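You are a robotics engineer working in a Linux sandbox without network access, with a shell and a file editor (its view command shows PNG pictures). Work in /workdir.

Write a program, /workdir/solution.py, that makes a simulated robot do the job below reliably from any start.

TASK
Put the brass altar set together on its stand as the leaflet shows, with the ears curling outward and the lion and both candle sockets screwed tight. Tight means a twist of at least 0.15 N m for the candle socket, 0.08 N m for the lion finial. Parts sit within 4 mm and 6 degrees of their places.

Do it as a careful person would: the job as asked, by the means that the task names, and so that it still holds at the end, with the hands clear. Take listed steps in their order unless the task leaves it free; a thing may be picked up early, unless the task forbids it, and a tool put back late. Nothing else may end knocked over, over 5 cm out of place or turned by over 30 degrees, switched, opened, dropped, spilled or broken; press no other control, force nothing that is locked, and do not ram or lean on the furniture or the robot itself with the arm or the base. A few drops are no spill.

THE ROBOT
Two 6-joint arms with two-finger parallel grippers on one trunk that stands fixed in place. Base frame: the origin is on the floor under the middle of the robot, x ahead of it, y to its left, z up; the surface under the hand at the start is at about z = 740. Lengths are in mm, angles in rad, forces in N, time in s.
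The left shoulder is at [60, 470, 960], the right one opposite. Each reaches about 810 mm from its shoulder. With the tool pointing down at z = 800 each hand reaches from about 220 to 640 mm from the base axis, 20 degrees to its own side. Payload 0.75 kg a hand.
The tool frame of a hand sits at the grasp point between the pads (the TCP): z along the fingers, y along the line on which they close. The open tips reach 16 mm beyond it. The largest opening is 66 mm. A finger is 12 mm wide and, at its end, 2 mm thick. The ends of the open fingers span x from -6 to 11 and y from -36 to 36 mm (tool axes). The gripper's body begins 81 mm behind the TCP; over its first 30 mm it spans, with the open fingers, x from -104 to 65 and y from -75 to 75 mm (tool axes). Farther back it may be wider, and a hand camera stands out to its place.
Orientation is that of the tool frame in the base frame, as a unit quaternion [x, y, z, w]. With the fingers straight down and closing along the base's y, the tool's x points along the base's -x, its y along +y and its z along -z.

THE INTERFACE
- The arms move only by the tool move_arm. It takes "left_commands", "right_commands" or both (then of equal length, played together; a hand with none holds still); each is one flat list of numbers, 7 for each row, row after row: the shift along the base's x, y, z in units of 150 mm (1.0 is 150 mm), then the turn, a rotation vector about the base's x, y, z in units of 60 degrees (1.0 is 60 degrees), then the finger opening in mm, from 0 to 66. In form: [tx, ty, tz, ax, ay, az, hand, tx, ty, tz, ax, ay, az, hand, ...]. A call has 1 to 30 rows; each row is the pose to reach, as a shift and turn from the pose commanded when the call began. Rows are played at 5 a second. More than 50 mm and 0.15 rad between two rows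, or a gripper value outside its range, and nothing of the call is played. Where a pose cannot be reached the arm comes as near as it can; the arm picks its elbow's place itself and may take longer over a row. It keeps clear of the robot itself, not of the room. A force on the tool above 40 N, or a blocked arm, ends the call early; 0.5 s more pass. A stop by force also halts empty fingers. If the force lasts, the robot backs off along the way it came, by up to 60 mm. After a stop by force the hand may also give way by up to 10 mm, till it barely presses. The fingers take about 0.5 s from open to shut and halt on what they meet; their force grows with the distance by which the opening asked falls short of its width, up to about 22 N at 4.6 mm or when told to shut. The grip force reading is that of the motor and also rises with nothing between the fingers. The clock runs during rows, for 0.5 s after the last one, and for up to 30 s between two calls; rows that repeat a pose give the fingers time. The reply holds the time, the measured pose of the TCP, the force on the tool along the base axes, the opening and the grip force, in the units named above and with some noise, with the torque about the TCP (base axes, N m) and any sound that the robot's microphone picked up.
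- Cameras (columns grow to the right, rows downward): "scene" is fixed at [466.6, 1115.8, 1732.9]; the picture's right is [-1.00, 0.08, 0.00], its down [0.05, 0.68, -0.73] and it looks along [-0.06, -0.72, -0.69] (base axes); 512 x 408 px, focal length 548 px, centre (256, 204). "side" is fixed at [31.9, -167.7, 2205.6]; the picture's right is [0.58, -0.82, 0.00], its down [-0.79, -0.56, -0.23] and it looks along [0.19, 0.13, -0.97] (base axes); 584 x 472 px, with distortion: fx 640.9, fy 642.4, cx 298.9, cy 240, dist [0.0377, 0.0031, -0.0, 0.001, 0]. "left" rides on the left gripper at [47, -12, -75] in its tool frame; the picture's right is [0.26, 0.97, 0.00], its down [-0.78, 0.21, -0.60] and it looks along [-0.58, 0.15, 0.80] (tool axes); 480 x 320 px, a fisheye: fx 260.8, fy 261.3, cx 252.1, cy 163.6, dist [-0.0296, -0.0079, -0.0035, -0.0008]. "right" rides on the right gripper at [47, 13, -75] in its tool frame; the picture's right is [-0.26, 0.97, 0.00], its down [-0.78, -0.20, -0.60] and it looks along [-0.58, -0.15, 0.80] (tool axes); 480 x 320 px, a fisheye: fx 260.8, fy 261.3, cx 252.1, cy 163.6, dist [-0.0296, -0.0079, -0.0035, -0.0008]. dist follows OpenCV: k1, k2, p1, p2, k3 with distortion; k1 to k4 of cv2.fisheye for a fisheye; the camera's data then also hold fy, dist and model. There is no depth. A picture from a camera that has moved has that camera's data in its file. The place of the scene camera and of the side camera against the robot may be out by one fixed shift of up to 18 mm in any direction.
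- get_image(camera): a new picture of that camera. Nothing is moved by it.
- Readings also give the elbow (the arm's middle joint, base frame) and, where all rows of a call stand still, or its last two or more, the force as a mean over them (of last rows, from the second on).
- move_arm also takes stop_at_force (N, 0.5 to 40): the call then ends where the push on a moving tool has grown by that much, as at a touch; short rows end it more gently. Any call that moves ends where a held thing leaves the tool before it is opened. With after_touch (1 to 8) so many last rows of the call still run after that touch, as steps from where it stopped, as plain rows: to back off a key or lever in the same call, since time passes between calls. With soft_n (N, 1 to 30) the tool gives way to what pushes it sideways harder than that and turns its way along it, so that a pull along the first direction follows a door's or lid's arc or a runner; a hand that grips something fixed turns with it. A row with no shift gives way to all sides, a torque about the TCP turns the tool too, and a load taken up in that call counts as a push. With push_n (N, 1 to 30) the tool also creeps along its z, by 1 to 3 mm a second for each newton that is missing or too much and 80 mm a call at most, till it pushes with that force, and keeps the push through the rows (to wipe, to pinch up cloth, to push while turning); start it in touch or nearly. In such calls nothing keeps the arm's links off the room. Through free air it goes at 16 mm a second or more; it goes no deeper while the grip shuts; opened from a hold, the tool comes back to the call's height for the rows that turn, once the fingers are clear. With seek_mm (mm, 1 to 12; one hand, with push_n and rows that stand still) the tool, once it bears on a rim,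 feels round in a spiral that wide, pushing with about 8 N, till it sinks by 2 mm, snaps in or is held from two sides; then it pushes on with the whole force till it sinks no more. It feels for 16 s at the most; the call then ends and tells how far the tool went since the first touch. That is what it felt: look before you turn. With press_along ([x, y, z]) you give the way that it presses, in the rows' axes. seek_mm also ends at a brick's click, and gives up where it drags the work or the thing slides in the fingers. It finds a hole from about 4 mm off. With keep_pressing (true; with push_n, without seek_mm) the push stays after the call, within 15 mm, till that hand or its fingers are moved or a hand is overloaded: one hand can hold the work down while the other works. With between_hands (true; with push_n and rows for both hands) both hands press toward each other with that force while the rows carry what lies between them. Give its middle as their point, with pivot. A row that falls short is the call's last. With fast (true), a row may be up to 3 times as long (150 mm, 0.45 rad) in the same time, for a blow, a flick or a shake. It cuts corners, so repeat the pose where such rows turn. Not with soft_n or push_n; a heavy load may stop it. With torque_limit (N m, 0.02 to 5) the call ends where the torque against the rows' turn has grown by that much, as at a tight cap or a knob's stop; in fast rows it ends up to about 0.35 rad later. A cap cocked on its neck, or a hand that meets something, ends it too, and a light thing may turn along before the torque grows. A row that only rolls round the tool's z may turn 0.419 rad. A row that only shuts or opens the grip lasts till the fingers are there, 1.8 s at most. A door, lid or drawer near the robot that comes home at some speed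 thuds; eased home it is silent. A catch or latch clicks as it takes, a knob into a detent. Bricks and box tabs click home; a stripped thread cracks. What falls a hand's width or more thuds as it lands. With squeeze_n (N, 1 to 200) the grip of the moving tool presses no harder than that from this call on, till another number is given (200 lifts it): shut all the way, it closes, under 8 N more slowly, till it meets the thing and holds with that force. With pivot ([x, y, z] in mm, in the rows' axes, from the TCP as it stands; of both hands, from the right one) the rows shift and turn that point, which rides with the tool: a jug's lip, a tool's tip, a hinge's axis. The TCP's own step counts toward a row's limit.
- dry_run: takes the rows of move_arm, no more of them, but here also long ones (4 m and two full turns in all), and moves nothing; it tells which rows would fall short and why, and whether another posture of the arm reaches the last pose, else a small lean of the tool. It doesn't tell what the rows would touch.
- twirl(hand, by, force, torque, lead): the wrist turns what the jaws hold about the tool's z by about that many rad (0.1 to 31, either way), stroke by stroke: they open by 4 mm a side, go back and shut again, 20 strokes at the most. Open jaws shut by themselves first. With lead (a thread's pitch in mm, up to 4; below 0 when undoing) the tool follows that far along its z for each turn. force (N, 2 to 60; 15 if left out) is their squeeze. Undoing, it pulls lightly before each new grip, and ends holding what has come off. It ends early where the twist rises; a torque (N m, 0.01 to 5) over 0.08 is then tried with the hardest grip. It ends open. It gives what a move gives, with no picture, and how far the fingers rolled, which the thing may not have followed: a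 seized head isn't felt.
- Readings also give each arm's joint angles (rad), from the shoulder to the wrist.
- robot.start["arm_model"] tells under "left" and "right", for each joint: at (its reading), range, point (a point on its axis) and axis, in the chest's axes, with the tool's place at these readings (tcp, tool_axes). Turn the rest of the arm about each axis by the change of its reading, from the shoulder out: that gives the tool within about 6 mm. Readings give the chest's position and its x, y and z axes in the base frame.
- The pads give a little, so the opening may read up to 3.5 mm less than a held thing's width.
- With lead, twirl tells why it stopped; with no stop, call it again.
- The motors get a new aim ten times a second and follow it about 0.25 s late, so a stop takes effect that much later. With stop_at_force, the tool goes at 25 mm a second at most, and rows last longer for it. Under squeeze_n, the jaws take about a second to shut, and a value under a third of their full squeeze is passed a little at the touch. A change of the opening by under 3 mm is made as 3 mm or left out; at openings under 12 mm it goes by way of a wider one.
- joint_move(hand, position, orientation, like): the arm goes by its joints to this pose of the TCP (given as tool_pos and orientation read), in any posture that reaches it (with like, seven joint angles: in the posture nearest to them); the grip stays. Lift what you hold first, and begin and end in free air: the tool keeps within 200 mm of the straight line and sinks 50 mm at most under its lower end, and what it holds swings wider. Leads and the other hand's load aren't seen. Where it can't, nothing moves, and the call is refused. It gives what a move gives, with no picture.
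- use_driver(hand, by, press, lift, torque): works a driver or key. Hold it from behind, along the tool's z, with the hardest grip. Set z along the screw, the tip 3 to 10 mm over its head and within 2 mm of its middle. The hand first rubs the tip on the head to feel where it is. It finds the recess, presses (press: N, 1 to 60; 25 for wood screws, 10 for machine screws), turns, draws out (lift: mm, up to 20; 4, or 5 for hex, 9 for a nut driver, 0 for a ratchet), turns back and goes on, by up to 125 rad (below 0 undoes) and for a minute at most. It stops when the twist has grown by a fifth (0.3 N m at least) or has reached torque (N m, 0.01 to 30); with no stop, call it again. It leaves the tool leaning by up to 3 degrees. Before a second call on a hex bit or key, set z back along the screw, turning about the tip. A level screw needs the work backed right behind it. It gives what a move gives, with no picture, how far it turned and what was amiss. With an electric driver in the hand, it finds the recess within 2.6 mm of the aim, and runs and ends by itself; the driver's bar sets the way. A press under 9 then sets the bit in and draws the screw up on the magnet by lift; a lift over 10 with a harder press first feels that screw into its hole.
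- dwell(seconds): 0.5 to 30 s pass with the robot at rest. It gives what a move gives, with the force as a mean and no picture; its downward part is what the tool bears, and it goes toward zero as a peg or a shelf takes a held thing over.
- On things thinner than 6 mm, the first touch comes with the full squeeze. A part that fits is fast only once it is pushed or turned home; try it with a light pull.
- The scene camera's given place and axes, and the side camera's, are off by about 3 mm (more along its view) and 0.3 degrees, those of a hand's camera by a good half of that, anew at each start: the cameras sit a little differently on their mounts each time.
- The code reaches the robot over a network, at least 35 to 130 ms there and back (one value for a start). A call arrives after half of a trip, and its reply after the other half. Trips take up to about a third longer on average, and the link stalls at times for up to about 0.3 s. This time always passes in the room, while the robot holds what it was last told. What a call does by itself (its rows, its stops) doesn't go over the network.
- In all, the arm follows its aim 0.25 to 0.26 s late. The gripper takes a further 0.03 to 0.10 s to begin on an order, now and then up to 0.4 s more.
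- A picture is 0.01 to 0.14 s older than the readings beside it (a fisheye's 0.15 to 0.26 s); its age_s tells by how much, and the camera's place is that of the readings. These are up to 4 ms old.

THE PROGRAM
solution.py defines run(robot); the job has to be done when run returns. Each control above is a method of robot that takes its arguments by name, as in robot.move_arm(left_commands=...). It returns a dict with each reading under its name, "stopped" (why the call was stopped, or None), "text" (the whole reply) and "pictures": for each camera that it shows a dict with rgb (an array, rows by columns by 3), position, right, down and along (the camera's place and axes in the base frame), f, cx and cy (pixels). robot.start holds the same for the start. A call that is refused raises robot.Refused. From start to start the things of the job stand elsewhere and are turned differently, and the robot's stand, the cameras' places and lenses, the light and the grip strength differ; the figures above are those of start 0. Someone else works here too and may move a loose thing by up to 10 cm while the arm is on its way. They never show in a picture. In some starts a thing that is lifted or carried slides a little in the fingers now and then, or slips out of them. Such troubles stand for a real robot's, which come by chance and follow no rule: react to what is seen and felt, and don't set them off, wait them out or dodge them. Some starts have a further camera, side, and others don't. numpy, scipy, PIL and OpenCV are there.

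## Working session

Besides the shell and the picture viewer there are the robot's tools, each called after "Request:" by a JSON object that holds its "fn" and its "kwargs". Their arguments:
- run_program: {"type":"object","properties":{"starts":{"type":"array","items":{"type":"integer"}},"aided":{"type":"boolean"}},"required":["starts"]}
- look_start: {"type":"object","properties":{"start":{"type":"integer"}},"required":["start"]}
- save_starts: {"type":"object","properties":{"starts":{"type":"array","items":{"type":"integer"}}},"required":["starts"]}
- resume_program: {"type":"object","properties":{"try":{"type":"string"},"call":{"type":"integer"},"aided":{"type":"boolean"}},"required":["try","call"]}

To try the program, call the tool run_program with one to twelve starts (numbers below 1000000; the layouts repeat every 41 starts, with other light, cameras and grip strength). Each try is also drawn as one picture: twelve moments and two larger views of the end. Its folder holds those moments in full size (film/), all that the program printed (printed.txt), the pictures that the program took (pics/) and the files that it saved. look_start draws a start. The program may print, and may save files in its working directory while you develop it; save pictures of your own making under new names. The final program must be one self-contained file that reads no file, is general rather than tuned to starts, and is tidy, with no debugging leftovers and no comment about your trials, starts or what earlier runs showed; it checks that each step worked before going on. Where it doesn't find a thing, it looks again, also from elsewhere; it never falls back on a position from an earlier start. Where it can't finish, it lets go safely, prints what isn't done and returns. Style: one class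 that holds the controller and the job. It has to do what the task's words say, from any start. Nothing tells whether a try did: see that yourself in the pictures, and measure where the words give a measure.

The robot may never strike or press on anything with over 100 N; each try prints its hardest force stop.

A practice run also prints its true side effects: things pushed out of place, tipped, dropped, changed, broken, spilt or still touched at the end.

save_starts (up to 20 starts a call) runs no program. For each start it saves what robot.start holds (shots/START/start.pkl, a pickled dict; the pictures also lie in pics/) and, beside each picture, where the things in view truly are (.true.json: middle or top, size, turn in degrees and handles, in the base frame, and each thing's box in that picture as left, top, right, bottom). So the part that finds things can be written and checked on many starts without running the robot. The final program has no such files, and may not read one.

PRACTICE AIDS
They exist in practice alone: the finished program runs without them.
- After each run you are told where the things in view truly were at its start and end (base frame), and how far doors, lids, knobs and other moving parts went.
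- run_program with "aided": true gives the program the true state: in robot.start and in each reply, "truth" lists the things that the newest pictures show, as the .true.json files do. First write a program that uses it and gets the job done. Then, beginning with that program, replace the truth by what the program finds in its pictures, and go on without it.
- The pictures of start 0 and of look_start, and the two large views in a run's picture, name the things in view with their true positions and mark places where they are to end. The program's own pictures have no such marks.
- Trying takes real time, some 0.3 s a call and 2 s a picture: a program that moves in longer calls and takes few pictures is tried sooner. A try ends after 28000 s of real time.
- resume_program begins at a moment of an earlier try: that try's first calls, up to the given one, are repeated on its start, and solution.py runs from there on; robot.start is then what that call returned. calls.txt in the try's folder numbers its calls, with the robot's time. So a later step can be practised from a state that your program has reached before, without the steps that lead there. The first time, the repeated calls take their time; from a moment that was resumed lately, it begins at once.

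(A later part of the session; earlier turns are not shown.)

Request:
{"fn": "run_program", "kwargs": {"starts": [0,2,3,4,6,7]}}

```text
start 0: the program ran to its end; ended at 409 s after 194 calls; force stops 0; side effects: none; picture: runs/021_start0/film.png
truly, at the start (base frame, mm): altar stand middle [383.0, 108.0, 755.0], turned -93.0 degrees; candlestick foot middle [516.0, 155.0, 822.0], turned -164.0 degrees; brass baluster middle [475.0, 551.0, 763.0], turned -94.0 degrees; wax catcher middle [236.0, 242.0, 753.0], turned -87.0 degrees; brass sleeve middle [242.0, 366.0, 760.0], turned 134.0 degrees; altar candle middle [271.0, -137.0, 781.0], turned -97.0 degrees; candlestick foot middle [543.0, -234.0, 822.0], turned -110.0 degrees; brass baluster middle [364.0, -246.0, 763.0], turned -94.0 degrees; wax catcher middle [398.0, -394.0, 753.0], turned 104.0 degrees; brass sleeve middle [565.0, -66.0, 760.0], turned -100.0 degrees; altar candle middle [252.0, -296.0, 781.0], turned -97.0 degrees; brass incense burner middle [414.0, 415.0, 791.0], turned -179.0 degrees; burner ear middle [264.0, -196.0, 787.0], turned -97.0 degrees; burner ear middle [257.0, -252.0, 787.0], turned -97.0 degrees; burner lid middle [428.0, -152.0, 761.0], turned 36.0 degrees; candle socket middle [248.0, 129.0, 756.0], turned 30.0 degrees
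truly, at the end (base frame, mm): altar stand middle [383.0, 108.0, 755.0], turned -93.0 degrees; candlestick foot middle [516.0, 155.0, 822.0], turned -164.0 degrees; brass baluster middle [475.0, 551.0, 763.0], turned -94.0 degrees; wax catcher middle [236.0, 242.0, 753.0], turned -87.0 degrees; brass sleeve middle [242.0, 366.0, 760.0], turned 134.0 degrees; altar candle middle [272.0, -139.0, 781.0], turned -97.0 degrees; candlestick foot middle [543.0, -234.0, 822.0], turned -110.0 degrees; brass baluster middle [364.0, -246.0, 763.0], turned -94.0 degrees; wax catcher middle [398.0, -394.0, 753.0], turned 104.0 degrees; brass sleeve middle [565.0, -66.0, 760.0], turned -100.0 degrees; altar candle middle [253.0, -298.0, 781.0], turned -97.0 degrees; brass incense burner middle [384.0, 107.0, 815.0], turned 87.0 degrees; burner ear middle [388.0, 178.0, 865.0], turned 87.0 degrees; burner ear middle [380.0, 35.0, 865.0], turned -93.0 degrees; burner lid middle [384.0, 107.0, 881.0], turned 90.0 degrees; candle socket middle [248.0, 129.0, 756.0], turned 30.0 degrees
0.82 moved [-0.04 -0.1  -0.01  0.41  0.08  0.07]
[110] at 0.69 off [ 0.67 -0.21  0.29  0.75  1.68  0.13]
[112] gap 7.5 of 7.5 moved [-0.12 -0.05  0.12]
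[114] held 0.81 in hand [-1.47 -0.43 -1.43  1.22 -1.31  0.05] gap 7.5
Trying again: the right hand was stopped short.
== 120 t=242 cpu=27 ear
[120] leg ear right cost 5.23 pitch 44.0 width 7.5 swap
[127] near ear 0.68 moved [ 0.28  4.49  0.51 -4.09 -0.57  2.2 ]
[130] at 0.49 off [ 0.02  0.42 -0.13  1.75 -0.06 -0.28]
[133] gap 7.2 of 7.5 moved [-0.3   0.11 -0.01]
[137] taken 0.59 in hand [ 0.35 -1.05  1.12  1.18 -0.09 -0.28] gap 7.2
== 137 t=272 cpu=29 ear
[137] leg ear left cost 0.66 pitch 71.0 width 7.5 
[147] view 0.2 0.59 246.0 cos -0.24 changed [ 0.18  1.64 -0.27]
[149] hover [-0.93  0.82  1.32] lean 1.0
[151] hover [-0.34 -0.67  3.6 ] lean 0.3
[153] entered off [ 0.15  0.4   0.13 -1.15 -0.59 10.34] F [-4.76  1.1   2.27] fit 0.23
[155] down off [-0.19  0.42 -0.2  -0.58  0.5   1.16] F [-5.31  3.31  6.52] fit 0.23
[158] left off [ 0.75  0.18  1.96 -0.12 -0.12  0.87] F [ 1.74 -1.03 -3.47] fit 0.58
== 158 t=325 cpu=31 lid
[158] leg lid right cost 2.39 pitch 30.0 width 4 
[162] near lid 0.76 moved [-0.02  0.   -0.09  0.12 -0.21  0.01]
[164] at 0.67 off [ 0.02  0.03 -0.29  0.32 -0.78 -0.11]
[165] gap 4.6 of 4 moved [-2.    0.82 -0.21]
[167] held 0.67 in hand [ 0.89  1.02 -0.85 -0.68  0.67  0.26] gap 5.0
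[174] view 0.53 0.25 234.0 cos 0.01 changed [ 0.08 -0.12 -0.31]
[176] shifted lid 0.26 0.54 [-0.31  6.12  1.67 -5.31  0.05  8.98]
[176] hover [ 3.45  3.59 -1.34] lean 6.0
[178] hover [ 1.12 -2.36  5.18] lean 2.0
[180] hover [-0.5   1.91  4.67] lean 1.2
[182] hover [-0.32 -1.07  2.17] lean 2.4
[184] shifted lid 0.32 0.62 [-2.05  6.   -1.61 -7.21  0.07  7.03]
[184] hover [4.45 3.72 0.19] lean 6.0
[186] shifted lid 0.42 0.54 [  1.47 -13.45   1.77  13.57   0.48 -10.06]
[186] hover [-3.07 -4.81  8.34] lean 13.9
[189] entered off [ 0.26  0.16  0.45 -0.01  0.26 -0.15] F [-5.14 -8.65 -0.59] fit 0.6
[193] left off [-0.13  0.25  1.56 -0.14 -0.02 -0.37] F [ 3.12  6.21 -0.79] fit 0.78
== 193 t=397 cpu=34 lion
[193] leg lion left cost inf pitch 135.0 width 27.6 
Trying again: no hand can bring the lion to its place.
== 193 t=397 cpu=36 lion
[193] leg lion left cost inf pitch 135.0 width 27.6 
Trying again: no hand can bring the lion to its place.
== 193 t=397 cpu=38 lion
[193] leg lion left cost inf pitch 135.0 width 27.6 
Trying again: no hand can bring the lion to its place.
== 194 t=409 cpu=40 end
wall 454 in calls 386

start 2: the program ran to its end; ended at 2178 s after 1098 calls; force stops 0; side effects: lu candle0 is still touched; picture: runs/021_start2/film.png
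truly, at the start (base frame, mm): altar stand middle [406.0, 88.0, 755.0], turned -89.0 degrees; candlestick foot middle [566.0, 314.0, 822.0], turned 172.0 degrees; brass baluster middle [358.0, 430.0, 763.0], turned -96.0 degrees; wax catcher middle [259.0, 292.0, 753.0], turned -81.0 degrees; brass sleeve middle [271.0, 469.0, 760.0], turned -118.0 degrees; altar candle middle [251.0, -77.0, 781.0], turned -88.0 degrees; candlestick foot middle [535.0, 57.0, 822.0], turned 125.0 degrees; brass baluster middle [294.0, -357.0, 763.0], turned -96.0 degrees; wax catcher middle [447.0, -285.0, 753.0], turned 169.0 degrees; brass sleeve middle [305.0, 116.0, 760.0], turned 127.0 degrees; altar candle middle [256.0, -237.0, 781.0], turned -88.0 degrees; brass incense burner middle [506.0, 480.0, 791.0], turned -31.0 degrees; burner ear middle [253.0, -136.0, 787.0], turned -88.0 degrees; burner ear middle [254.0, -192.0, 787.0], turned -88.0 degrees; burner lid middle [377.0, -173.0, 761.0], turned 73.0 degrees; candle socket middle [227.0, 161.0, 756.0], turned 120.0 degrees
truly, at the end (base frame, mm): altar stand middle [406.0, 88.0, 755.0], turned -89.0 degrees; candlestick foot middle [404.0, 226.0, 846.0], turned 82.0 degrees; brass baluster middle [404.0, 226.0, 829.0], turned -142.0 degrees; wax catcher middle [404.0, 226.0, 865.0], turned -157.0 degrees; brass sleeve middle [404.0, 226.0, 898.0], turned 135.0 degrees; altar candle middle [195.0, 480.0, 1092.0], turned 3.0 degrees; candlestick foot middle [408.0, -48.0, 846.0], turned 166.0 degrees; brass baluster middle [409.0, -48.0, 829.0], turned 126.0 degrees; wax catcher middle [409.0, -48.0, 865.0], turned 129.0 degrees; brass sleeve middle [409.0, -48.0, 898.0], turned 95.0 degrees; altar candle middle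 [408.0, -48.0, 969.0], turned -119.0 degrees; brass incense burner middle [406.0, 88.0, 815.0], turned -90.0 degrees; burner ear middle [406.0, 160.0, 865.0], turned 90.0 degrees; burner ear middle [405.0, 17.0, 865.0], turned -90.0 degrees; burner lid middle [406.0, 89.0, 881.0], turned 87.0 degrees; candle socket middle [404.0, 226.0, 934.0], turned 154.0 degrees
05  2.85  1.18 25.54] F [ 1.27 -0.78 17.8 ] fit 0.36
[996] view 0.41 0.86 294.0 cos 0.15 changed [-0.66  0.21 -0.76]
[998] hover [-0.07  0.63  4.84] lean 1.0
[1000] entered off [ 0.78 -1.75  0.21  2.95  1.46 25.37] F [ 0.36 -1.04 18.27] fit 0.36
[1005] view 0.41 0.77 248.0 cos 0.53 changed [-0.14  0.09 -0.54]
[1007] hover [0.15 0.61 4.7 ] lean 0.8
[1009] entered off [ 0.62 -1.36 -0.    2.47  1.6  25.49] F [ 1.36 -0.84 17.69] fit 0.38
[1014] view 0.4 0.77 273.0 cos 0.47 changed [-0.15  0.09 -0.57]
[1016] hover [ 0.66 -0.68  4.41] lean 0.4
[1018] entered off [ 0.55 -0.69 -0.19  1.59  1.61 24.91] F [ 1.31 -0.06 17.9 ] fit 0.36
Trying again: the candle doesn't go in.
== 1020 t=2046 cpu=91 candle
[1020] leg candle left cost 0.0 pitch 1.0 width 16 
[1027] view 0.36 0.85 243.0 cos 0.26 changed [-0.76  0.5  -0.43]
[1029] hover [ 0.72 -0.31  4.13] lean 0.3
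[1031] entered off [ 0.21  0.49  0.05  1.69  1.35 24.88] F [ 1.8  -0.56 17.32] fit 0.39
[1036] view 0.4 0.77 358.0 cos 0.14 changed [-0.06  0.12 -0.09]
[1038] hover [0.3  0.55 2.83] lean 0.8
[1040] entered off [-0.02  0.17 -0.17  0.46 -0.45 13.47] F [ 2.18 -2.    8.13] fit 0.35
[1043] down off [ 0.26 -0.56  0.02  1.91  0.07  3.53] F [ 0.48 -1.03 13.34] fit 0.35
[1046] left off [ 0.36 -0.63 -0.12  0.89  0.26  3.63] F [-0.01  0.11 -3.27] fit 0.73
== 1046 t=2094 cpu=93 candle
[1046] leg candle left cost 0.01 pitch 0.0 width 16 
[1048] near candle 0.74 moved [ 0.03  0.02  0.05 -0.15 -0.03  0.36]
[1050] at 0.59 off [-0.01 -0.03 -0.21  0.32 -0.9   0.48]
[1053] gap 14.7 of 16 moved [-0.37  0.1  -0.03]
[1055] held 0.37 in hand [ 0.95 -0.09 -0.3  -1.14  0.84  0.08] gap 14.7
[1061] view 0.4 0.83 252.0 cos 0.36 changed [-0.02 -0.09 -0.97]
[1063] hover [0.5  0.24 4.35] lean 0.9
[1065] entered off [ 0.26  0.22  0.02  1.58  0.49 24.61] F [ 1.37 -1.38 18.16] fit 0.54
[1070] view 0.47 0.68 314.0 cos 0.31 changed [-0.5   0.23 -0.12]
[1072] hover [-0.65  0.16  4.35] lean 1.0
[1074] entered off [-0.42  1.42  0.3   0.86 -0.38 24.6 ] F [ 1.27 -1.07 16.65] fit 0.52
[1081] view 0.48 0.86 245.0 cos 0.52 changed [-0.25  0.28 -0.54]
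[1083] hover [ 0.42 -0.64  3.88] lean 0.4
[1085] entered off [-0.44  1.07  0.07  1.47 -0.36 24.6 ] F [-0.54 -1.59 16.13] fit 0.53
[1090] view 0.51 0.79 229.0 cos 0.21 changed [-0.37  0.3  -0.81]
[1092] hover [0.42 0.2  3.6 ] lean 1.1
[1094] entered off [ 0.3  -0.33  0.02  2.58 -0.15 22.96] F [ 0.27 -1.18 15.28] fit 0.52
Trying again: the candle doesn't go in.
== 1098 t=2178 cpu=101 end
wall 3888 in calls 3764

start 3: the program ran to its end; ended at 549 s after 262 calls; force stops 0; side effects: none; picture: runs/021_start3/film.png
truly, at the start (base frame, mm): altar stand middle [391.0, 124.0, 755.0], turned -90.0 degrees; candlestick foot middle [449.0, 523.0, 822.0], turned -131.0 degrees; brass baluster middle [275.0, 294.0, 763.0], turned -126.0 degrees; wax catcher middle [226.0, 431.0, 753.0], turned 99.0 degrees; brass sleeve middle [415.0, 425.0, 760.0], turned -19.0 degrees; altar candle middle [250.0, -133.0, 781.0], turned -92.0 degrees; candlestick foot middle [423.0, -255.0, 822.0], turned 21.0 degrees; brass baluster middle [569.0, 48.0, 763.0], turned -13.0 degrees; wax catcher middle [414.0, -435.0, 753.0], turned -74.0 degrees; brass sleeve middle [333.0, -296.0, 760.0], turned 116.0 degrees; altar candle middle [245.0, -293.0, 781.0], turned -92.0 degrees; brass incense burner middle [549.0, 302.0, 791.0], turned -132.0 degrees; burner ear middle [248.0, -192.0, 787.0], turned -92.0 degrees; burner ear middle [246.0, -248.0, 787.0], turned -92.0 degrees; burner lid middle [523.0, -332.0, 761.0], turned -80.0 degrees; candle socket middle [254.0, 99.0, 756.0], turned 55.0 degrees
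truly, at the end (base frame, mm): altar stand middle [391.0, 124.0, 755.0], turned -90.0 degrees; candlestick foot middle [449.0, 523.0, 822.0], turned -131.0 degrees; brass baluster middle [275.0, 294.0, 763.0], turned -126.0 degrees; wax catcher middle [226.0, 431.0, 753.0], turned 99.0 degrees; brass sleeve middle [415.0, 425.0, 760.0], turned -19.0 degrees; altar candle middle [250.0, -132.0, 781.0], turned -92.0 degrees; candlestick foot middle [423.0, -255.0, 822.0], turned 21.0 degrees; brass baluster middle [569.0, 48.0, 763.0], turned -13.0 degrees; wax catcher middle [414.0, -435.0, 753.0], turned -74.0 degrees; brass sleeve middle [333.0, -296.0, 760.0], turned 116.0 degrees; altar candle middle [245.0, -292.0, 781.0], turned -92.0 degrees; brass incense burner middle [391.0, 124.0, 815.0], turned 90.0 degrees; burner ear middle [390.0, 196.0, 865.0], turned 90.0 degrees; burner ear middle [391.0, 53.0, 865.0], turned -90.0 degrees; burner lid middle [391.0, 125.0, 881.0], turned 91.0 degrees; candle socket middle [254.0, 99.0, 756.0], turned 55.0 degrees
 
[186] near lid 0.0 moved [ 0.    0.   -0.   -0.01  0.02  0.  ]
Trying again: the lid is no longer where it was.
== 186 t=376 cpu=31 lid
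== 191 t=390 cpu=31 lid
[191] leg lid right cost 2.35 pitch 30.0 width 56 
[193] near lid 0.88 moved [-0.   -0.01  0.53 -0.86  0.45  0.  ]
[196] at 0.85 off [ 0.44  0.04 -0.45 -0.78 -0.93  0.32]
[198] gap 56.2 of 56 moved [ 0.18 -1.06 -0.81]
[200] held 0.87 in hand [ 0.15  0.08 -0.03 -0.88  0.28  0.2 ] gap 56.2
[208] view 0.73 0.28 198.0 cos 0.37 changed [-0.39 -0.01  0.12]
[210] shifted lid 0.27 0.63 [ 1.12  8.24  3.63 -3.6  -1.01  4.95]
[210] hover [-2.72  0.41 -7.47] lean 8.8
Trying again: the right hand was stopped short.
== 212 t=438 cpu=32 lid
[212] leg lid right cost 3.29 pitch 22.0 width 56 relay
[220] hover [-0.3   1.69  4.14] lean 1.7
[222] hover [0.8  0.23 2.92] lean 1.3
[224] entered off [ 0.24  0.   -0.24 -0.18  1.38  0.27] F [-1.75 -2.59  4.81] fit 0.8
[227] left off [ 0.02 -0.03 -0.15 -0.    1.4   0.22] F [-0.09  0.5  -2.97] fit 0.83
== 227 t=465 cpu=34 lid
[227] leg lid left cost 0.14 pitch 15.0 width 56 
[230] near lid 0.86 moved [ 0.    0.03 -0.02  0.01  0.18 -0.09]
[232] at 0.82 off [-0.26 -0.31  0.23 -1.19  0.43 -2.32]
[234] gap 56.2 of 56 moved [0.39 0.19 0.15]
[236] held 0.6 in hand [-0.19 -0.41  0.21  1.02  0.19  0.18] gap 56.2
[242] view 0.62 0.29 269.0 cos 0.01 changed [0.02 0.02 0.08]
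[244] shifted lid 0.39 0.56 [-1.09 -2.58 -3.51 -5.48 -0.4  -0.39]
[244] hover [ 0.38 -6.68  2.83] lean 3.0
[246] shifted lid 0.42 0.63 [-0.45  2.58  2.83  5.46  0.16  0.24]
[246] hover [0.11 6.57 5.33] lean 2.8
[248] shifted lid 0.33 0.5 [  2.85 -11.21  -0.32  -3.48  -0.6    3.55]
[248] hover [-1.64 -5.65 -2.  ] lean 11.4
[250] shifted lid 0.39 0.56 [ 0.2   5.2   1.19  4.14  1.13 -2.12]
[250] hover [0.76 5.81 6.24] lean 5.8
[252] shifted lid 0.08 0.47 [  0.2  -15.84   0.14  -3.94  -0.02   7.81]
[252] hover [-0.66 -4.85 -6.53] lean 15.5
[254] shifted lid 0.2 0.69 [-2.42 20.74  1.   -1.37 -0.51 -8.5 ]
[254] hover [ 0.03  2.59 12.37] lean 21.0
[257] entered off [ 0.31  0.44  0.38 -0.72  0.64  1.08] F [ 5.01 -6.82  0.15] fit 0.68
[261] left off [-0.06 -0.36  1.32 -0.68  0.5  -0.01] F [-5.99  8.2  -1.91] fit 0.92
== 261 t=540 cpu=37 lion
[261] leg lion left cost inf pitch 135.0 width 27.6 
Trying again: no hand can bring the lion to its place.
== 261 t=540 cpu=39 lion
[261] leg lion left cost inf pitch 135.0 width 27.6 
Trying again: no hand can bring the lion to its place.
== 262 t=549 cpu=41 end
wall 574 in calls 511

start 4: the program ran to its end; ended at 1240 s after 640 calls; force stops 0; side effects: none; picture: runs/021_start4/film.png
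truly, at the start (base frame, mm): altar stand middle [399.0, 15.0, 755.0], turned -95.0 degrees; candlestick foot middle [300.0, 346.0, 822.0], turned 105.0 degrees; brass baluster middle [518.0, 263.0, 763.0], turned -89.0 degrees; wax catcher middle [235.0, 222.0, 753.0], turned -161.0 degrees; brass sleeve middle [381.0, 245.0, 760.0], turned 128.0 degrees; altar candle middle [223.0, -174.0, 781.0], turned -89.0 degrees; candlestick foot middle [522.0, -306.0, 822.0], turned 66.0 degrees; brass baluster middle [585.0, -431.0, 763.0], turned 137.0 degrees; wax catcher middle [452.0, -439.0, 753.0], turned -69.0 degrees; brass sleeve middle [422.0, -350.0, 760.0], turned 167.0 degrees; altar candle middle [226.0, -334.0, 781.0], turned -89.0 degrees; brass incense burner middle [486.0, 433.0, 791.0], turned -86.0 degrees; burner ear middle [224.0, -233.0, 787.0], turned -89.0 degrees; burner ear middle [225.0, -289.0, 787.0], turned -89.0 degrees; burner lid middle [351.0, -276.0, 761.0], turned -23.0 degrees; candle socket middle [563.0, 138.0, 756.0], turned -107.0 degrees
truly, at the end (base frame, mm): altar stand middle [399.0, 15.0, 755.0], turned -95.0 degrees; candlestick foot middle [412.0, 151.0, 846.0], turned 72.0 degrees; brass baluster middle [412.0, 151.0, 829.0], turned -87.0 degrees; wax catcher middle [412.0, 152.0, 865.0], turned -134.0 degrees; brass sleeve middle [381.0, 245.0, 760.0], turned 128.0 degrees; altar candle middle [223.0, -174.0, 781.0], turned -89.0 degrees; candlestick foot middle [387.0, -121.0, 846.0], turned 105.0 degrees; brass baluster middle [388.0, -121.0, 829.0], turned -115.0 degrees; wax catcher middle [388.0, -121.0, 865.0], turned -15.0 degrees; brass sleeve middle [387.0, -121.0, 898.0], turned -151.0 degrees; altar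 candle middle [226.0, -334.0, 781.0], turned -89.0 degrees; brass incense burner middle [399.0, 14.0, 815.0], turned -96.0 degrees; burner ear middle [391.0, -57.0, 865.0], turned -96.0 degrees; burner ear middle [406.0, 86.0, 865.0], turned 84.0 degrees; burner lid middle [398.0, 14.0, 881.0], turned 83.0 degrees; candle socket middle [563.0, 138.0, 756.0], turned -107.0 degrees
.68] gap 22.0
[538] view 0.82 0.68 285.0 cos 0.03 changed [-0.2  -0.34 -0.93]
[540] hover [-0.02 -0.91 -0.3 ] lean 1.3
[542] hover [-0.32  0.22  1.52] lean 3.0
[544] hover [-0.74 -0.91  1.3 ] lean 1.3
[546] hover [-0.49  1.18  1.35] lean 2.1
[548] hover [-0.56 -2.29  1.1 ] lean 2.1
[550] hover [0.55 0.77 5.26] lean 2.1
[552] entered off [-0.1  -0.22  0.01  0.92 -0.88 69.52] F [-5.01 -5.19 -2.03] fit 0.83
[554] down off [-0.11 -0.19 -0.04  0.78 -0.5   0.42] F [0.6  0.51 8.16] fit 0.83
[557] left off [ 0.26  0.34 -0.22  1.01 -0.6   0.73] F [ 0.26  0.28 -2.97] fit 0.87
== 558 t=1071 cpu=53 catcher
[558] leg catcher left cost 0.1 pitch 15.0 width 23 
[561] near catcher 0.86 moved [ 0.01  0.   -0.   -0.13  0.21 -0.01]
[563] at 0.85 off [ 0.25  0.08 -0.08 -0.01 -1.96 -0.73]
[565] gap 22.6 of 23 moved [-0.02  0.29  0.19]
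[567] held 0.9 in hand [-0.04  0.13  0.3  -0.74  0.38  0.32] gap 22.6
[573] view 0.85 0.59 211.0 cos 0.2 changed [-0.11  0.33  0.05]
[575] hover [0.43 0.77 2.94] lean 0.5
[577] hover [ 0.31 -0.51  2.99] lean 0.2
[579] entered off [-0.03 -0.    0.16  0.07 -0.38 68.42] F [ 0.64 -0.49  0.96] fit 0.86
[581] down off [-0.03  0.04  0.26  0.51 -0.09  1.56] F [ 0.98 -0.43  8.48] fit 0.86
[584] left off [-0.02 -0.08  0.6   0.72 -0.11  1.4 ] F [-0.22 -0.05 -2.97] fit 0.87
== 585 t=1126 cpu=55 sleeve
[588] stopped: , approached as far as the arm can: row 9 (row 9: the arm would meet the robot's body; sho
Trying again: the left arm was stopped on its way.
== 588 t=1134 cpu=55 sleeve
== 616 t=1192 cpu=57 sleeve
[616] leg sleeve right cost 0.0 pitch 0.0 width 23 
[618] near sleeve 0.89 moved [-0.01  0.    0.    0.03 -0.05  0.  ]
[620] at 0.88 off [-0.08 -0.21 -0.02  0.05 -0.53  0.5 ]
[621] gap 22.6 of 23 moved [ 0.76 -0.84 -0.11]
[623] held 0.9 in hand [ 0.07 -0.05  0.56  0.66  0.33  0.69] gap 22.6
[629] view 0.83 0.72 226.0 cos 0.25 changed [ 0.01 -0.01 -0.03]
[631] hover [0.33 0.17 2.53] lean 0.5
[633] entered off [-0.13  0.14 -0.13  0.11 -0.01 42.79] F [0.22 0.52 1.35] fit 0.81
[635] down off [-0.11 -0.03 -0.13  0.77 -0.5   1.46] F [0.02 0.45 9.  ] fit 0.81
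[638] left off [ 0.02 -0.03 -0.13  0.36  0.18  1.72] F [ 0.63 -0.07 -2.93] fit None
== 639 t=1235 cpu=59 sleeve
[639] leg sleeve left cost inf pitch 90.0 width 23 
Trying again: no hand can bring the sleeve to its place.
== 639 t=1235 cpu=59 sleeve
[639] leg sleeve left cost inf pitch 90.0 width 23 
Trying again: no hand can bring the sleeve to its place.
== 640 t=1240 cpu=60 end
wall 1465 in calls 1380

start 6: the program ran to its end; ended at 359 s after 184 calls; force stops 0; side effects: none; picture: runs/021_start6/film.png
truly, at the start (base frame, mm): altar stand middle [438.0, 141.0, 755.0], turned -94.0 degrees; candlestick foot middle [573.0, 301.0, 822.0], turned 102.0 degrees; brass baluster middle [279.0, 584.0, 763.0], turned -100.0 degrees; wax catcher middle [248.0, 332.0, 753.0], turned -98.0 degrees; brass sleeve middle [419.0, 482.0, 760.0], turned -101.0 degrees; altar candle middle [216.0, -78.0, 781.0], turned -90.0 degrees; candlestick foot middle [518.0, -147.0, 822.0], turned -75.0 degrees; brass baluster middle [299.0, -79.0, 763.0], turned -79.0 degrees; wax catcher middle [451.0, -354.0, 753.0], turned 33.0 degrees; brass sleeve middle [388.0, -106.0, 760.0], turned -28.0 degrees; altar candle middle [218.0, -238.0, 781.0], turned -90.0 degrees; brass incense burner middle [525.0, 493.0, 791.0], turned -53.0 degrees; burner ear middle [217.0, -137.0, 787.0], turned -90.0 degrees; burner ear middle [217.0, -193.0, 787.0], turned -90.0 degrees; burner lid middle [247.0, -379.0, 761.0], turned -60.0 degrees; candle socket middle [418.0, 426.0, 756.0], turned 72.0 degrees
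truly, at the end (base frame, mm): altar stand middle [438.0, 141.0, 755.0], turned -94.0 degrees; candlestick foot middle [573.0, 301.0, 822.0], turned 102.0 degrees; brass baluster middle [279.0, 584.0, 763.0], turned -100.0 degrees; wax catcher middle [248.0, 332.0, 753.0], turned -98.0 degrees; brass sleeve middle [419.0, 482.0, 760.0], turned -101.0 degrees; altar candle middle [216.0, -78.0, 781.0], turned -89.0 degrees; candlestick foot middle [518.0, -147.0, 822.0], turned -75.0 degrees; brass baluster middle [299.0, -79.0, 763.0], turned -79.0 degrees; wax catcher middle [451.0, -354.0, 753.0], turned 33.0 degrees; brass sleeve middle [388.0, -106.0, 760.0], turned -28.0 degrees; altar candle middle [218.0, -238.0, 781.0], turned -89.0 degrees; brass incense burner middle [439.0, 140.0, 815.0], turned -94.0 degrees; burner ear middle [444.0, 211.0, 865.0], turned 85.0 degrees; burner ear middle [435.0, 69.0, 865.0], turned -94.0 degrees; burner lid middle [440.0, 141.0, 881.0], turned -94.0 degrees; candle socket middle [418.0, 426.0, 756.0], turned 72.0 degrees
] near ear 0.81 moved [ 0.14  0.02  0.35 -0.03  0.29 -0.02]
[106] at 0.75 off [ 1.13 -0.48  1.7   0.27  2.14  0.25]
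[109] gap 7.2 of 7.5 moved [-0.25 -0.18 -0.17]
[111] held 0.66 in hand [ 0.53  0.21  5.35  0.27 -0.11 -0.07] gap 7.2
[118] view 0.82 0.41 237.0 cos 0.07 changed [0.58 1.67 2.24]
[120] hover [-0.94 -1.3   3.04] lean 0.8
[122] hover [-0.13 -1.76  1.51] lean 0.9
[124] hover [1.04 1.83 4.54] lean 0.4
[126] hover [ 0.14 -0.5   2.73] lean 0.9
[128] entered off [ 0.39 -0.86  0.42  2.21  0.9  14.16] F [-2.78  2.83  5.52] fit 0.84
[130] down off [ 0.27 -0.75  0.38  2.51  0.8   4.82] F [-2.55  3.12  8.14] fit 0.84
[133] left off [ 0.36 -0.05 -0.15  0.97  0.25  1.31] F [-0.37  0.12 -3.38] fit 0.95
== 133 t=250 cpu=23 lid
[133] leg lid right cost 4.21 pitch 45.0 width 4 
[136] near lid 0.77 moved [-0.   -0.    0.41  0.05 -0.39 -0.  ]
[139] at 0.8 off [ 0.02  0.02 -0.1  -0.03  1.49 -0.8 ]
[142] gap 4.6 of 4 moved [ 0.16 -0.07  0.33]
[144] held 0.61 in hand [-0.2   0.24  0.53  0.39 -0.11 -0.55] gap 4.6
[152] view 0.78 0.21 213.0 cos -0.01 changed [ 0.07 -0.3  -0.39]
[154] shifted lid 0.38 0.51 [-0.15 -3.55  0.42  3.9   0.26  4.88]
[154] hover [ 0.59  2.67 -0.99] lean 3.8
[156] hover [ 0.87 -2.53  1.32] lean 1.4
[158] shifted lid 0.34 0.45 [-0.87 -3.86 -2.31  2.09  0.81  4.18]
[158] hover [ 2.01  1.56 -0.96] lean 4.5
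[160] hover [-0.38 -0.55  3.69] lean 2.5
[162] hover [0.57 1.27 2.62] lean 0.8
[164] entered off [ 0.12  0.76  0.1   0.85 -0.15  5.81] F [2.15 3.95 3.85] fit 0.75
[171] shifted lid 0.35 0.51 [-0.75  9.86  0.7  -8.08  0.14 -4.53]
[171] view 0.76 0.51 261.0 cos 0.27 changed [ 0.48 -1.86 -1.56]
[173] hover [-0.96 -1.74 -1.77] lean 1.0
[175] hover [ 0.44 -1.27  2.36] lean 0.4
[177] hover [ 0.26 -0.83  1.48] lean 0.9
[179] entered off [-0.23 -0.19  0.09  0.98 -1.44 -0.4 ] F [5.2  5.77 1.02] fit 0.73
[183] left off [-0.59 -0.1  -0.29  0.86 -0.87 -0.86] F [ 7.21  9.04 -0.89] fit 0.73
== 183 t=344 cpu=29 lion
[183] leg lion left cost inf pitch 135.0 width 27.6 
Trying again: no hand can bring the lion to its place.
== 183 t=344 cpu=31 lion
[183] leg lion left cost inf pitch 135.0 width 27.6 
Trying again: no hand can bring the lion to its place.
== 183 t=344 cpu=33 lion
[183] leg lion left cost inf pitch 135.0 width 27.6 
Trying again: no hand can bring the lion to its place.
== 183 t=344 cpu=35 lion
[183] leg lion left cost inf pitch 135.0 width 27.6 
Trying again: no hand can bring the lion to its place.
== 184 t=359 cpu=37 end
wall 397 in calls 338

start 7: the program ran to its end; ended at 454 s after 228 calls; force stops 2, the hardest at 40 N; side effects: lu lion is still touched; picture: runs/021_start7/film.png
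truly, at the start (base frame, mm): altar stand middle [408.0, 43.0, 755.0], turned -90.0 degrees; candlestick foot middle [308.0, 411.0, 822.0], turned 156.0 degrees; brass baluster middle [318.0, 313.0, 763.0], turned -93.0 degrees; wax catcher middle [257.0, -23.0, 753.0], turned -113.0 degrees; brass sleeve middle [269.0, 113.0, 760.0], turned -81.0 degrees; altar candle middle [292.0, -248.0, 781.0], turned -90.0 degrees; candlestick foot middle [533.0, -212.0, 822.0], turned -30.0 degrees; brass baluster middle [508.0, -367.0, 763.0], turned 96.0 degrees; wax catcher middle [398.0, -236.0, 753.0], turned -151.0 degrees; brass sleeve middle [286.0, 164.0, 760.0], turned 63.0 degrees; altar candle middle [292.0, -408.0, 781.0], turned -90.0 degrees; brass incense burner middle [655.0, 177.0, 791.0], turned -165.0 degrees; burner ear middle [292.0, -307.0, 787.0], turned -90.0 degrees; burner ear middle [292.0, -363.0, 787.0], turned -90.0 degrees; burner lid middle [235.0, -143.0, 761.0], turned 143.0 degrees; candle socket middle [228.0, 280.0, 756.0], turned 91.0 degrees
truly, at the end (base frame, mm): altar stand middle [408.0, 43.0, 755.0], turned -90.0 degrees; candlestick foot middle [308.0, 411.0, 822.0], turned 156.0 degrees; brass baluster middle [318.0, 313.0, 763.0], turned -93.0 degrees; wax catcher middle [257.0, -23.0, 753.0], turned -113.0 degrees; brass sleeve middle [269.0, 113.0, 760.0], turned -81.0 degrees; altar candle middle [292.0, -248.0, 781.0], turned -90.0 degrees; candlestick foot middle [533.0, -212.0, 822.0], turned -30.0 degrees; brass baluster middle [508.0, -367.0, 763.0], turned 96.0 degrees; wax catcher middle [398.0, -236.0, 753.0], turned -151.0 degrees; brass sleeve middle [286.0, 164.0, 760.0], turned 63.0 degrees; altar candle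 middle [292.0, -408.0, 781.0], turned -90.0 degrees; brass incense burner middle [409.0, 42.0, 815.0], turned 90.0 degrees; burner ear middle [409.0, -29.0, 865.0], turned -90.0 degrees; burner ear middle [410.0, 113.0, 865.0], turned 90.0 degrees; burner lid middle [409.0, 43.0, 881.0], turned 89.0 degrees; candle socket middle [228.0, 280.0, 756.0], turned 91.0 degrees
n 0.4
[153] entered off [ 0.1  -0.3  -0.26  0.42  0.47  8.54] F [-1.27  1.77  0.63] fit 0.74
[156] down off [-0.21 -0.11 -0.16  0.33 -0.59  0.9 ] F [ 0.89 -1.27  9.31] fit 0.74
[159] left off [ 0.07  0.03 -0.28  0.06  0.    0.22] F [-6.54  8.37 -1.98] fit 0.94
== 159 t=313 cpu=31 ear
[159] leg ear right cost 0.18 pitch 15.0 width 7.5 
[162] near ear 0.76 moved [ 0.01 -0.06 -0.07 -0.09 -0.07 -0.02]
[164] at 0.66 off [ 0.03  0.45  0.02  1.49 -1.49 -0.29]
[166] gap 7.0 of 7.5 moved [0.15 0.12 0.01]
[168] held 0.65 in hand [-0.2   1.    0.08 -1.56 -0.22  0.35] gap 7.0
[174] view 0.74 0.46 258.0 cos 0.13 changed [ 0.23 -0.68  0.89]
[176] hover [-0.65 -2.    1.77] lean 0.6
[178] hover [ 0.52 -1.57  0.98] lean 0.3
[180] hover [-0.28 -0.8   2.91] lean 0.3
[182] entered off [-0.12  0.02  0.07  0.5   0.03  8.96] F [-0.42 -0.29  1.17] fit 0.68
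[184] down off [-0.09  0.04 -0.03 -0.95 -0.02 -0.03] F [0.81 0.8  8.07] fit 0.68
[187] left off [ 0.14  0.01 -1.05 -0.17  0.53 -0.21] F [ 0.17  0.48 -3.23] fit None
== 187 t=364 cpu=33 lid
[187] leg lid right cost 1.14 pitch 30.0 width 56 
[189] near lid 0.8 moved [ 0.    0.    0.02 -0.14  0.2   0.01]
[191] at 0.74 off [-0.16 -0.14 -0.18 -0.48  1.05 -1.09]
[193] gap 56.0 of 56 moved [-0.1  -0.69  0.4 ]
[195] held 0.64 in hand [-0.06  0.07 -0.06 -0.75 -0.1   0.08] gap 56.0
[201] view 0.76 0.36 211.0 cos 0.24 changed [0.26 0.03 0.23]
[203] shifted lid 0.4 0.6 [ 2.39 -0.47  2.71  2.82  0.34  2.96]
[203] hover [-0.65  3.38  0.67] lean 3.5
[205] hover [ 0.61 -3.6   0.37] lean 1.2
[207] shifted lid 0.43 0.56 [ 1.36  1.28 -1.75  0.21  0.24  0.05]
[207] hover [0.83 1.55 5.27] lean 1.7
[209] hover [ 0.45 -0.24  3.67] lean 0.3
[211] entered off [ 0.18  0.66 -0.42 -1.25  0.45  1.07] F [-3.3  -3.08  2.43] fit 0.72
[215] left off [ 0.18 -0.28 -0.41 -0.89  0.19 -0.32] F [ 0.29  0.25 -3.18] fit 0.58
== 215 t=413 cpu=35 lion
[215] leg lion left cost 5.03 pitch 75.0 width 27.6 
[218] near lion 0.83 moved [-0.04  0.1   0.08 -0.1  -0.01  0.13]
[220] at 0.69 off [-0.4  -0.67  0.7  -2.27  2.64  0.3 ]
[223] gap 28.5 of 27.6 moved [-0.51 -1.58  0.1 ]
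[225] held 0.65 in hand [-1.74 -0.34  0.09  0.65 -0.28  2.39] gap 28.5
[227] stopped: , approached as far as the arm can: row 9 (row 9: joint 5 at its end (1 is at the shoulder
Trying again: the left arm was stopped on its way.
== 227 t=445 cpu=38 lion
[227] leg lion left cost inf pitch 135.0 width 27.6 
Trying again: no hand can bring the lion to its place.
== 228 t=454 cpu=40 end
wall 503 in calls 438
```

```bash
cd /workdir && grep -v hover runs/021_start2/printed.txt | cut -c1-170 | sed -n 1,140p
```

```text
== 38 t=64 cpu=17 burner
[38] leg burner left cost 0.06 pitch 0.0 width 56 
[41] near burner 0.86 moved [ 0.07 -0.    0.09  0.07  0.19  0.02]
[43] at 0.81 off [ 0.01  0.12 -0.23 -0.76  0.05 -0.95]
[46] gap 55.5 of 56 moved [-0.31  0.62 -0.82]
[48] held 0.78 in hand [-0.23 -0.2   0.18  1.06 -0.61 -1.19] gap 55.5
[50] shifted burner 0.34 0.72 [ 0.36 -0.12 -0.04 -0.07  0.34  5.95]
[55] view 0.73 0.52 259.0 cos 0.08 changed [-0.02  0.95 -0.1 ]
[63] entered off [0.01 0.06 0.24 0.33 0.89 1.07] F [-0.37  1.23  5.05] fit 0.74
[67] left off [ 0.36 -0.04  0.33  0.02  1.18  1.2 ] F [-0.32  0.47 -3.1 ] fit 0.87
== 67 t=133 cpu=20 ear
[67] leg ear right cost 0.56 pitch 15.0 width 7.5 
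[70] near ear 0.8 moved [ 0.07 -0.08 -0.43  0.14  0.12 -0.01]
[72] at 0.73 off [ 0.04  0.08 -0.66 -1.86 -0.05 -0.88]
[75] gap 6.9 of 7.5 moved [ 0.46 -0.18 -0.09]
[77] held 0.82 in hand [-0.08  0.76 -0.75 -0.95 -0.18  0.07] gap 6.9
[84] view 0.68 0.4 250.0 cos 0.12 changed [ 0.15 -0.23  0.56]
[90] entered off [-0.23  0.23  0.17 -1.21 -0.18  9.53] F [1.35 0.78 1.62] fit 0.71
[92] down off [ 0.33  0.18  0.18 -1.11  1.18  0.4 ] F [5.12 5.6  4.01] fit 0.71
[95] left off [ 0.51 -0.23 -0.55 -2.68  1.27  0.86] F [ 0.05 -0.27 -2.61] fit None
== 95 t=186 cpu=22 ear
[95] leg ear left cost 0.79 pitch 30.0 width 7.5 
[98] near ear 0.85 moved [ 0.2   0.06  0.94 -0.01 -0.13  0.02]
[100] shifted ear 0.6 0.73 [ 0.   -0.    3.78  0.45 -4.08  0.  ]
[100] at 0.73 off [ 2.09 -0.09  3.49  3.16 -2.22 -2.57]
[102] gap 7.2 of 7.5 moved [-0.32 -0.51 -0.01]
[104] held 0.74 in hand [ 1.06  0.33 -0.69 -2.6   1.6  -0.71] gap 7.2
[111] view 0.72 0.54 249.0 cos 0.32 changed [ 0.07 -0.48  0.16]
[119] entered off [ 0.22 -0.08  0.12  0.23  0.46 10.46] F [0.   0.89 0.83] fit 0.69
[122] down off [-0.19 -0.13 -0.33 -0.44  0.1   0.53] F [ 2.49 -5.85 10.14] fit 0.69
[125] left off [ 0.02  0.22 -0.11  0.15  0.22  1.2 ] F [-6.17  9.05 -1.33] fit 0.85
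== 125 t=252 cpu=25 lid
[125] leg lid right cost 1.24 pitch 30.0 width 56 
[128] near lid 0.79 moved [ 0.    0.   -0.02 -0.09 -0.09  0.01]
[130] at 0.79 off [ 0.27 -0.32 -0.24 -0.78 -2.21 -0.48]
[133] gap 56.1 of 56 moved [0.64 1.5  0.3 ]
[135] held 0.77 in hand [ 0.17 -0.06 -0.33  0.96 -0.12  0.74] gap 56.1
[142] view 0.7 0.39 226.0 cos 0.22 changed [-0.05 -0.13 -0.2 ]
[148] shifted lid 0.38 0.53 [ 1.95  0.68 -0.63 -0.03 -0.88  0.37]
[154] entered off [-0.29 -0.16 -0.2   0.94  0.13  0.38] F [-1.73 -2.16  3.  ] fit 0.74
[158] left off [-0.52  0.08 -0.13  0.88 -0.34 -0.34] F [ 1.41  2.3  -2.78] fit 0.63
== 158 t=311 cpu=27 lion
[158] leg lion left cost 2.96 pitch 60.0 width 27.6 
[161] near lion 0.78 moved [ 0.05  0.06 -0.07 -0.06  0.09 -0.29]
[163] at 0.48 off [ 0.4  -0.07 -0.56  1.61 -1.06 -0.1 ]
[166] gap 27.9 of 27.6 moved [-0.1  -0.1  -0.28]
[168] held 0.61 in hand [-0.86  0.64  2.1  -0.27  0.8   1.29] gap 27.9
[175] view 0.42 0.74 207.0 cos -0.04 changed [-0.   -0.29 -0.4 ]
[183] shifted lion 0.38 0.48 [ 0.86 -1.13 -1.72  0.44  0.38 -0.81]
[183] entered off [ 0.38  0.97  1.9   0.48 -0.16  6.92] F [-2.55  2.49  8.03] fit 0.48
[187] left off [0.32 0.44 1.91 0.35 0.1  7.14] F [-1.29  0.32 -3.54] fit 0.66
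== 187 t=369 cpu=30 lion
[187] screw left pitch 0.0 span 330
[189] near lion 0.71 moved [ 0.28  0.08 -0.67 -0.42 -0.48 -0.57]
[191] at 0.5 off [ 0.33  0.   -0.12 -0.55 -0.87 -0.43]
[194] gap 25.2 of 27 moved [ 0.19 -0.23 -0.18]
[195] turned 179 twist 0.03 M [0.21 0.2  0.13] F [ 4.3 -6.2  8. ] gap 25.2 z 16.8
[196] turned 230 twist 0.04 M [0.18 0.1  0.15] F [-1.6  0.   6.1] gap 25.2 z 16.3
[201] stroke off [-0.06 -0.41  6.04] yaw 123 total 230 fit 0.52
[203] gap 25.2 of 27 moved [ 0.24 -0.17 -0.05]
[204] stopped: stopped in row 8 (left hand): the torque grew by the amount asked; the commanded pose is n
[204] turned 45 twist -0.26 M [-0.07 -0.12 -0.13] F [0.4 0.  1.6] gap 25.2 z 17.7
[205] turned 48 twist -0.01 M [-0.05  0.06  0.12] F [ 0.7 -1.9  6.5] gap 25.2 z 17.7
[206] turned 51 twist -0.08 M [-0.15 -0.11  0.05] F [-3.1  3.6  4.2] gap 25.2 z 17.8
[207] turned 54 twist -0.03 M [-0.07 -0.04  0.1 ] F [-2.7  3.   5.6] gap 25.2 z 17.8
[208] turned 233 twist -0.01 M [0.07 0.24 0.12] F [ 2.2 -2.4  9.6] gap 25.2 z 17.3
[209] turned 315 twist -0.06 M [-0.06  0.09  0.07] F [-1.1  1.   4.2] gap 25.2 z 17.1
[214] stroke off [-0.52 -0.38  5.29] yaw 168 total 544 fit 0.59
[217] gap 25.2 of 27 moved [-0.05  0.33 -0.15]
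[218] turned 179 twist -0.05 M [-0.13 -0.23  0.07] F [0.4 2.4 1.7] gap 25.2 z 17.5
[219] turned 230 twist -0.01 M [-0.08  0.    0.1 ] F [ 2.9 -3.3  4.4] gap 25.2 z 17.2
[224] stroke off [-0.   -0.24  4.88] yaw -56 total 774 fit 0.49
[226] gap 25.5 of 27 moved [ 0.55 -0.27 -0.15]
[227] stopped: stopped in row 8 (left hand): the torque grew by the amount asked; the commanded pose is n
[227] turned 40 twist -0.18 M [-0.1  -0.11 -0.08] F [-0.8  1.7 -0.9] gap 25.5 z 18.0
[228] turned 43 twist -0.01 M [0.02 0.12 0.09] F [ 2.5 -1.8  7.4] gap 25.5 z 18.2
[229] turned 46 twist -0.03 M [-0.05  0.02  0.07] F [-1.4  4.2  4.1] gap 25.5 z 18.3
[230] turned 48 twist -0.03 M [-0.09  0.07  0.07] F [-0.6 -0.5  7.4] gap 25.5 z 17.9
[231] turned 227 twist 0.01 M [-0.01  0.13  0.11] F [ 1.5 -1.2  7.3] gap 25.2 z 17.6
[232] turned 314 twist 0.01 M [-0.07  0.05  0.12] F [-2.3  2.1  7.2] gap 25.2 z 17.0
[237] stroke off [-0.66 -0.22  3.59] yaw -10 total 1088 fit 0.45
[239] gap 25.5 of 27 moved [-0.07 -0.02 -0.43]
[240] turned 180 twist -0.03 M [-0.11  0.05  0.08] F [ 1.7 -0.7  4.3] gap 25.5 z 16.6
[241] turned 235 twist -0.0 M [0.14 0.11 0.1 ] F [ 3.9 -5.8  9.5] gap 25.5 z 16.4
[246] stroke off [ 0.12 -0.33  2.8 ] yaw 124 total 1323 fit 0.44
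[248] gap 25.5 of 27 moved [ 0.38  0.05 -0.04]
[249] stopped: stopped in row 3 (left hand): the torque grew by the amount asked; the commanded pose is n
[249] turned 10 twist -0.2 M [-0.13 -0.12 -0.1 ] F [-1.4  1.  -0.6] gap 25.5 z 17.7
[250] turned 12 twist -0.01 M [-0.03  0.06  0.09] F [ 0.7 -1.3  7.4] gap 25.5 z 17.9
[251] turned 15 twist 0.01 M [-0.18 -0.09  0.11] F [-4.   4.4  3.8] gap 25.5 z 17.8
[252] turned 18 twist -0.05 M [-0.09 -0.01  0.05] F [-2.5  3.8  6.6] gap 25.5 z 17.8
[253] turned 197 twist 0.03 M [0.05 0.25 0.13] F [ 2.5 -2.6  8.1] gap 25.5 z 17.0
[254] turned 314 twist 0.0 M [-0.03 -0.05  0.11] F [-3.   2.9  6.7] gap 25.5 z 16.9
[259] stroke off [-0.53 -0.4   2.37] yaw 170 total 1637 fit 0.54
[261] gap 25.5 of 27 moved [-0.86 -0.36 -1.52]
[262] turned 180 twist 0.03 M [0.2  0.2  0.14] F [ 4.9 -5.2  8.9] gap 25.2 z 18.3
[263] turned 234 twist -0.01 M [0.03 0.13 0.1 ] F [ 2.5 -2.8 10.5] gap 25.2 z 18.1
[268] stroke off [ 0.05 -0.33  1.93] yaw -56 total 1871 fit 0.48
[270] gap 25.5 of 27 moved [ 0.58 -0.36 -0.24]
[271] turned 180 twist -0.07 M [-0.09 -0.24  0.04] F [ 1.3 -0.8  4.3] gap 25.5 z 16.4
[272] turned 314 twist 0.1 M [ 0.01 -0.01  0.21] F [ 1.8 -3.1  4.9] gap 25.5 z 16.1
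[277] stroke off [-0.56 -0.16  0.67] yaw -10 total 2186 fit 0.4
[280] gap 25.5 of 27 moved [-0.86  0.28 -0.35]
[281] stopped: stopped in row 4 (left hand): the torque grew by the amount asked; the commanded pose is n
[281] turned 16 twist -0.19 M [-0.1  -0.12 -0.08] F [ 0.4 -0.7 -1.1] gap 25.5 z 17.8
[282] turned 18 twist 0.47 M [0.07 0.1  0.58] F [ 0.5 -2.5  6.4] gap 25.5 z 17.8
[286] tight 0.47 total 2206 off [-0.26 -0.01  0.75] yaw -18
== 286 t=619 cpu=33 foot
[286] leg foot left cost 0.03 pitch 0.0 width 6 
[288] near foot 0.86 moved [ 0.02  0.   -0.   -0.19 -0.16  0.  ]
[291] at 0.8 off [ 0.03  0.23  0.21 -0.62 -2.02 -1.08]
[294] gap 5.4 of 6 moved [-0.62  0.17  0.07]
[296] held 0.85 in hand [ 0.03 -0.06  0.05  1.05  0.18 -0.36] gap 5.4
[303] view 0.84 0.47 293.0 cos 0.43 changed [-0.29  0.07  0.04]
[307] entered off [-0.1  -0.2   0.13  0.17 -0.34  1.22] F [-4.02  3.19  7.28] fit 0.8
[312] left off [-0.05 -0.07  0.18  0.52 -0.37  1.07] F [ 0.05  0.74 -3.35] fit 0.84
== 312 t=664 cpu=36 foot
[312] leg foot left cost 0.64 pitch 30.0 width 6 
[314] near foot 0.81 moved [ 0.    0.    0.    0.13 -0.11  0.  ]
[316] at 0.83 off [-0.62 -0.38  0.36 -2.06  1.71 -2.67]
[319] gap 5.1 of 6 moved [-0.71  1.39  0.03]
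[321] held 0.79 in hand [ 0.5   0.05 -0.27  0.49  0.43  1.21] gap 5.1
[329] view 0.95 0.35 279.0 cos 0.33 changed [-0.46 -0.44  0.25]
[333] entered off [ 0.82  0.02 -0.16  0.03 -0.85  1.64] F [ 0.02 -2.35  6.72] fit 0.93
[337] left off [ 0.07  0.09 -0.28  0.03 -2.14  0.19] F [ 0.34  0.23 -2.98] fit 0.93
== 337 t=710 cpu=38 baluster
[337] leg baluster left cost 0.6 pitch 45.0 width 25 
[339] near baluster 0.81 moved [-0.01  0.02 -0.   -0.27 -0.14  0.02]
[341] at 0.85 off [ 0.17 -0.23  0.06 -0.76  0.16  0.16]
[342] gap 23.4 of 25 moved [ 3.35 -0.18 -2.01]
[344] held 0.82 in hand [ 0.58 -0.59  0.21  1.02  0.84 -2.5 ] gap 23.1
[350] view 0.37 0.77 246.0 cos 0.09 changed [-0.39 -0.38 -1.04]
[358] entered off [  0.29  -0.35   0.05   1.2    0.47 115.84] F [ 1.54 -0.36  0.92] fit 0.45
[360] down off [ 0.17  0.46 -0.08 -0.2   0.53  1.72] F [-0.39  0.85  6.85] fit 0.45
[363] left off [ 0.05 -0.2  -0.22  0.62 -0.15  2.72] F [-1.35 -0.01 -2.87] fit 0.4
== 364 t=764 cpu=41 baluster
[364] leg baluster right cost 0.64 pitch 30.0 width 25 
[367] near baluster 0.84 moved [ 0.    0.01  0.   -0.22 -0.1   0.03]
[369] at 0.83 off [ 0.29  0.18  0.12  0.02 -0.01  1.18]
[372] gap 23.4 of 25 moved [-2.1  -1.92 -4.55]
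```

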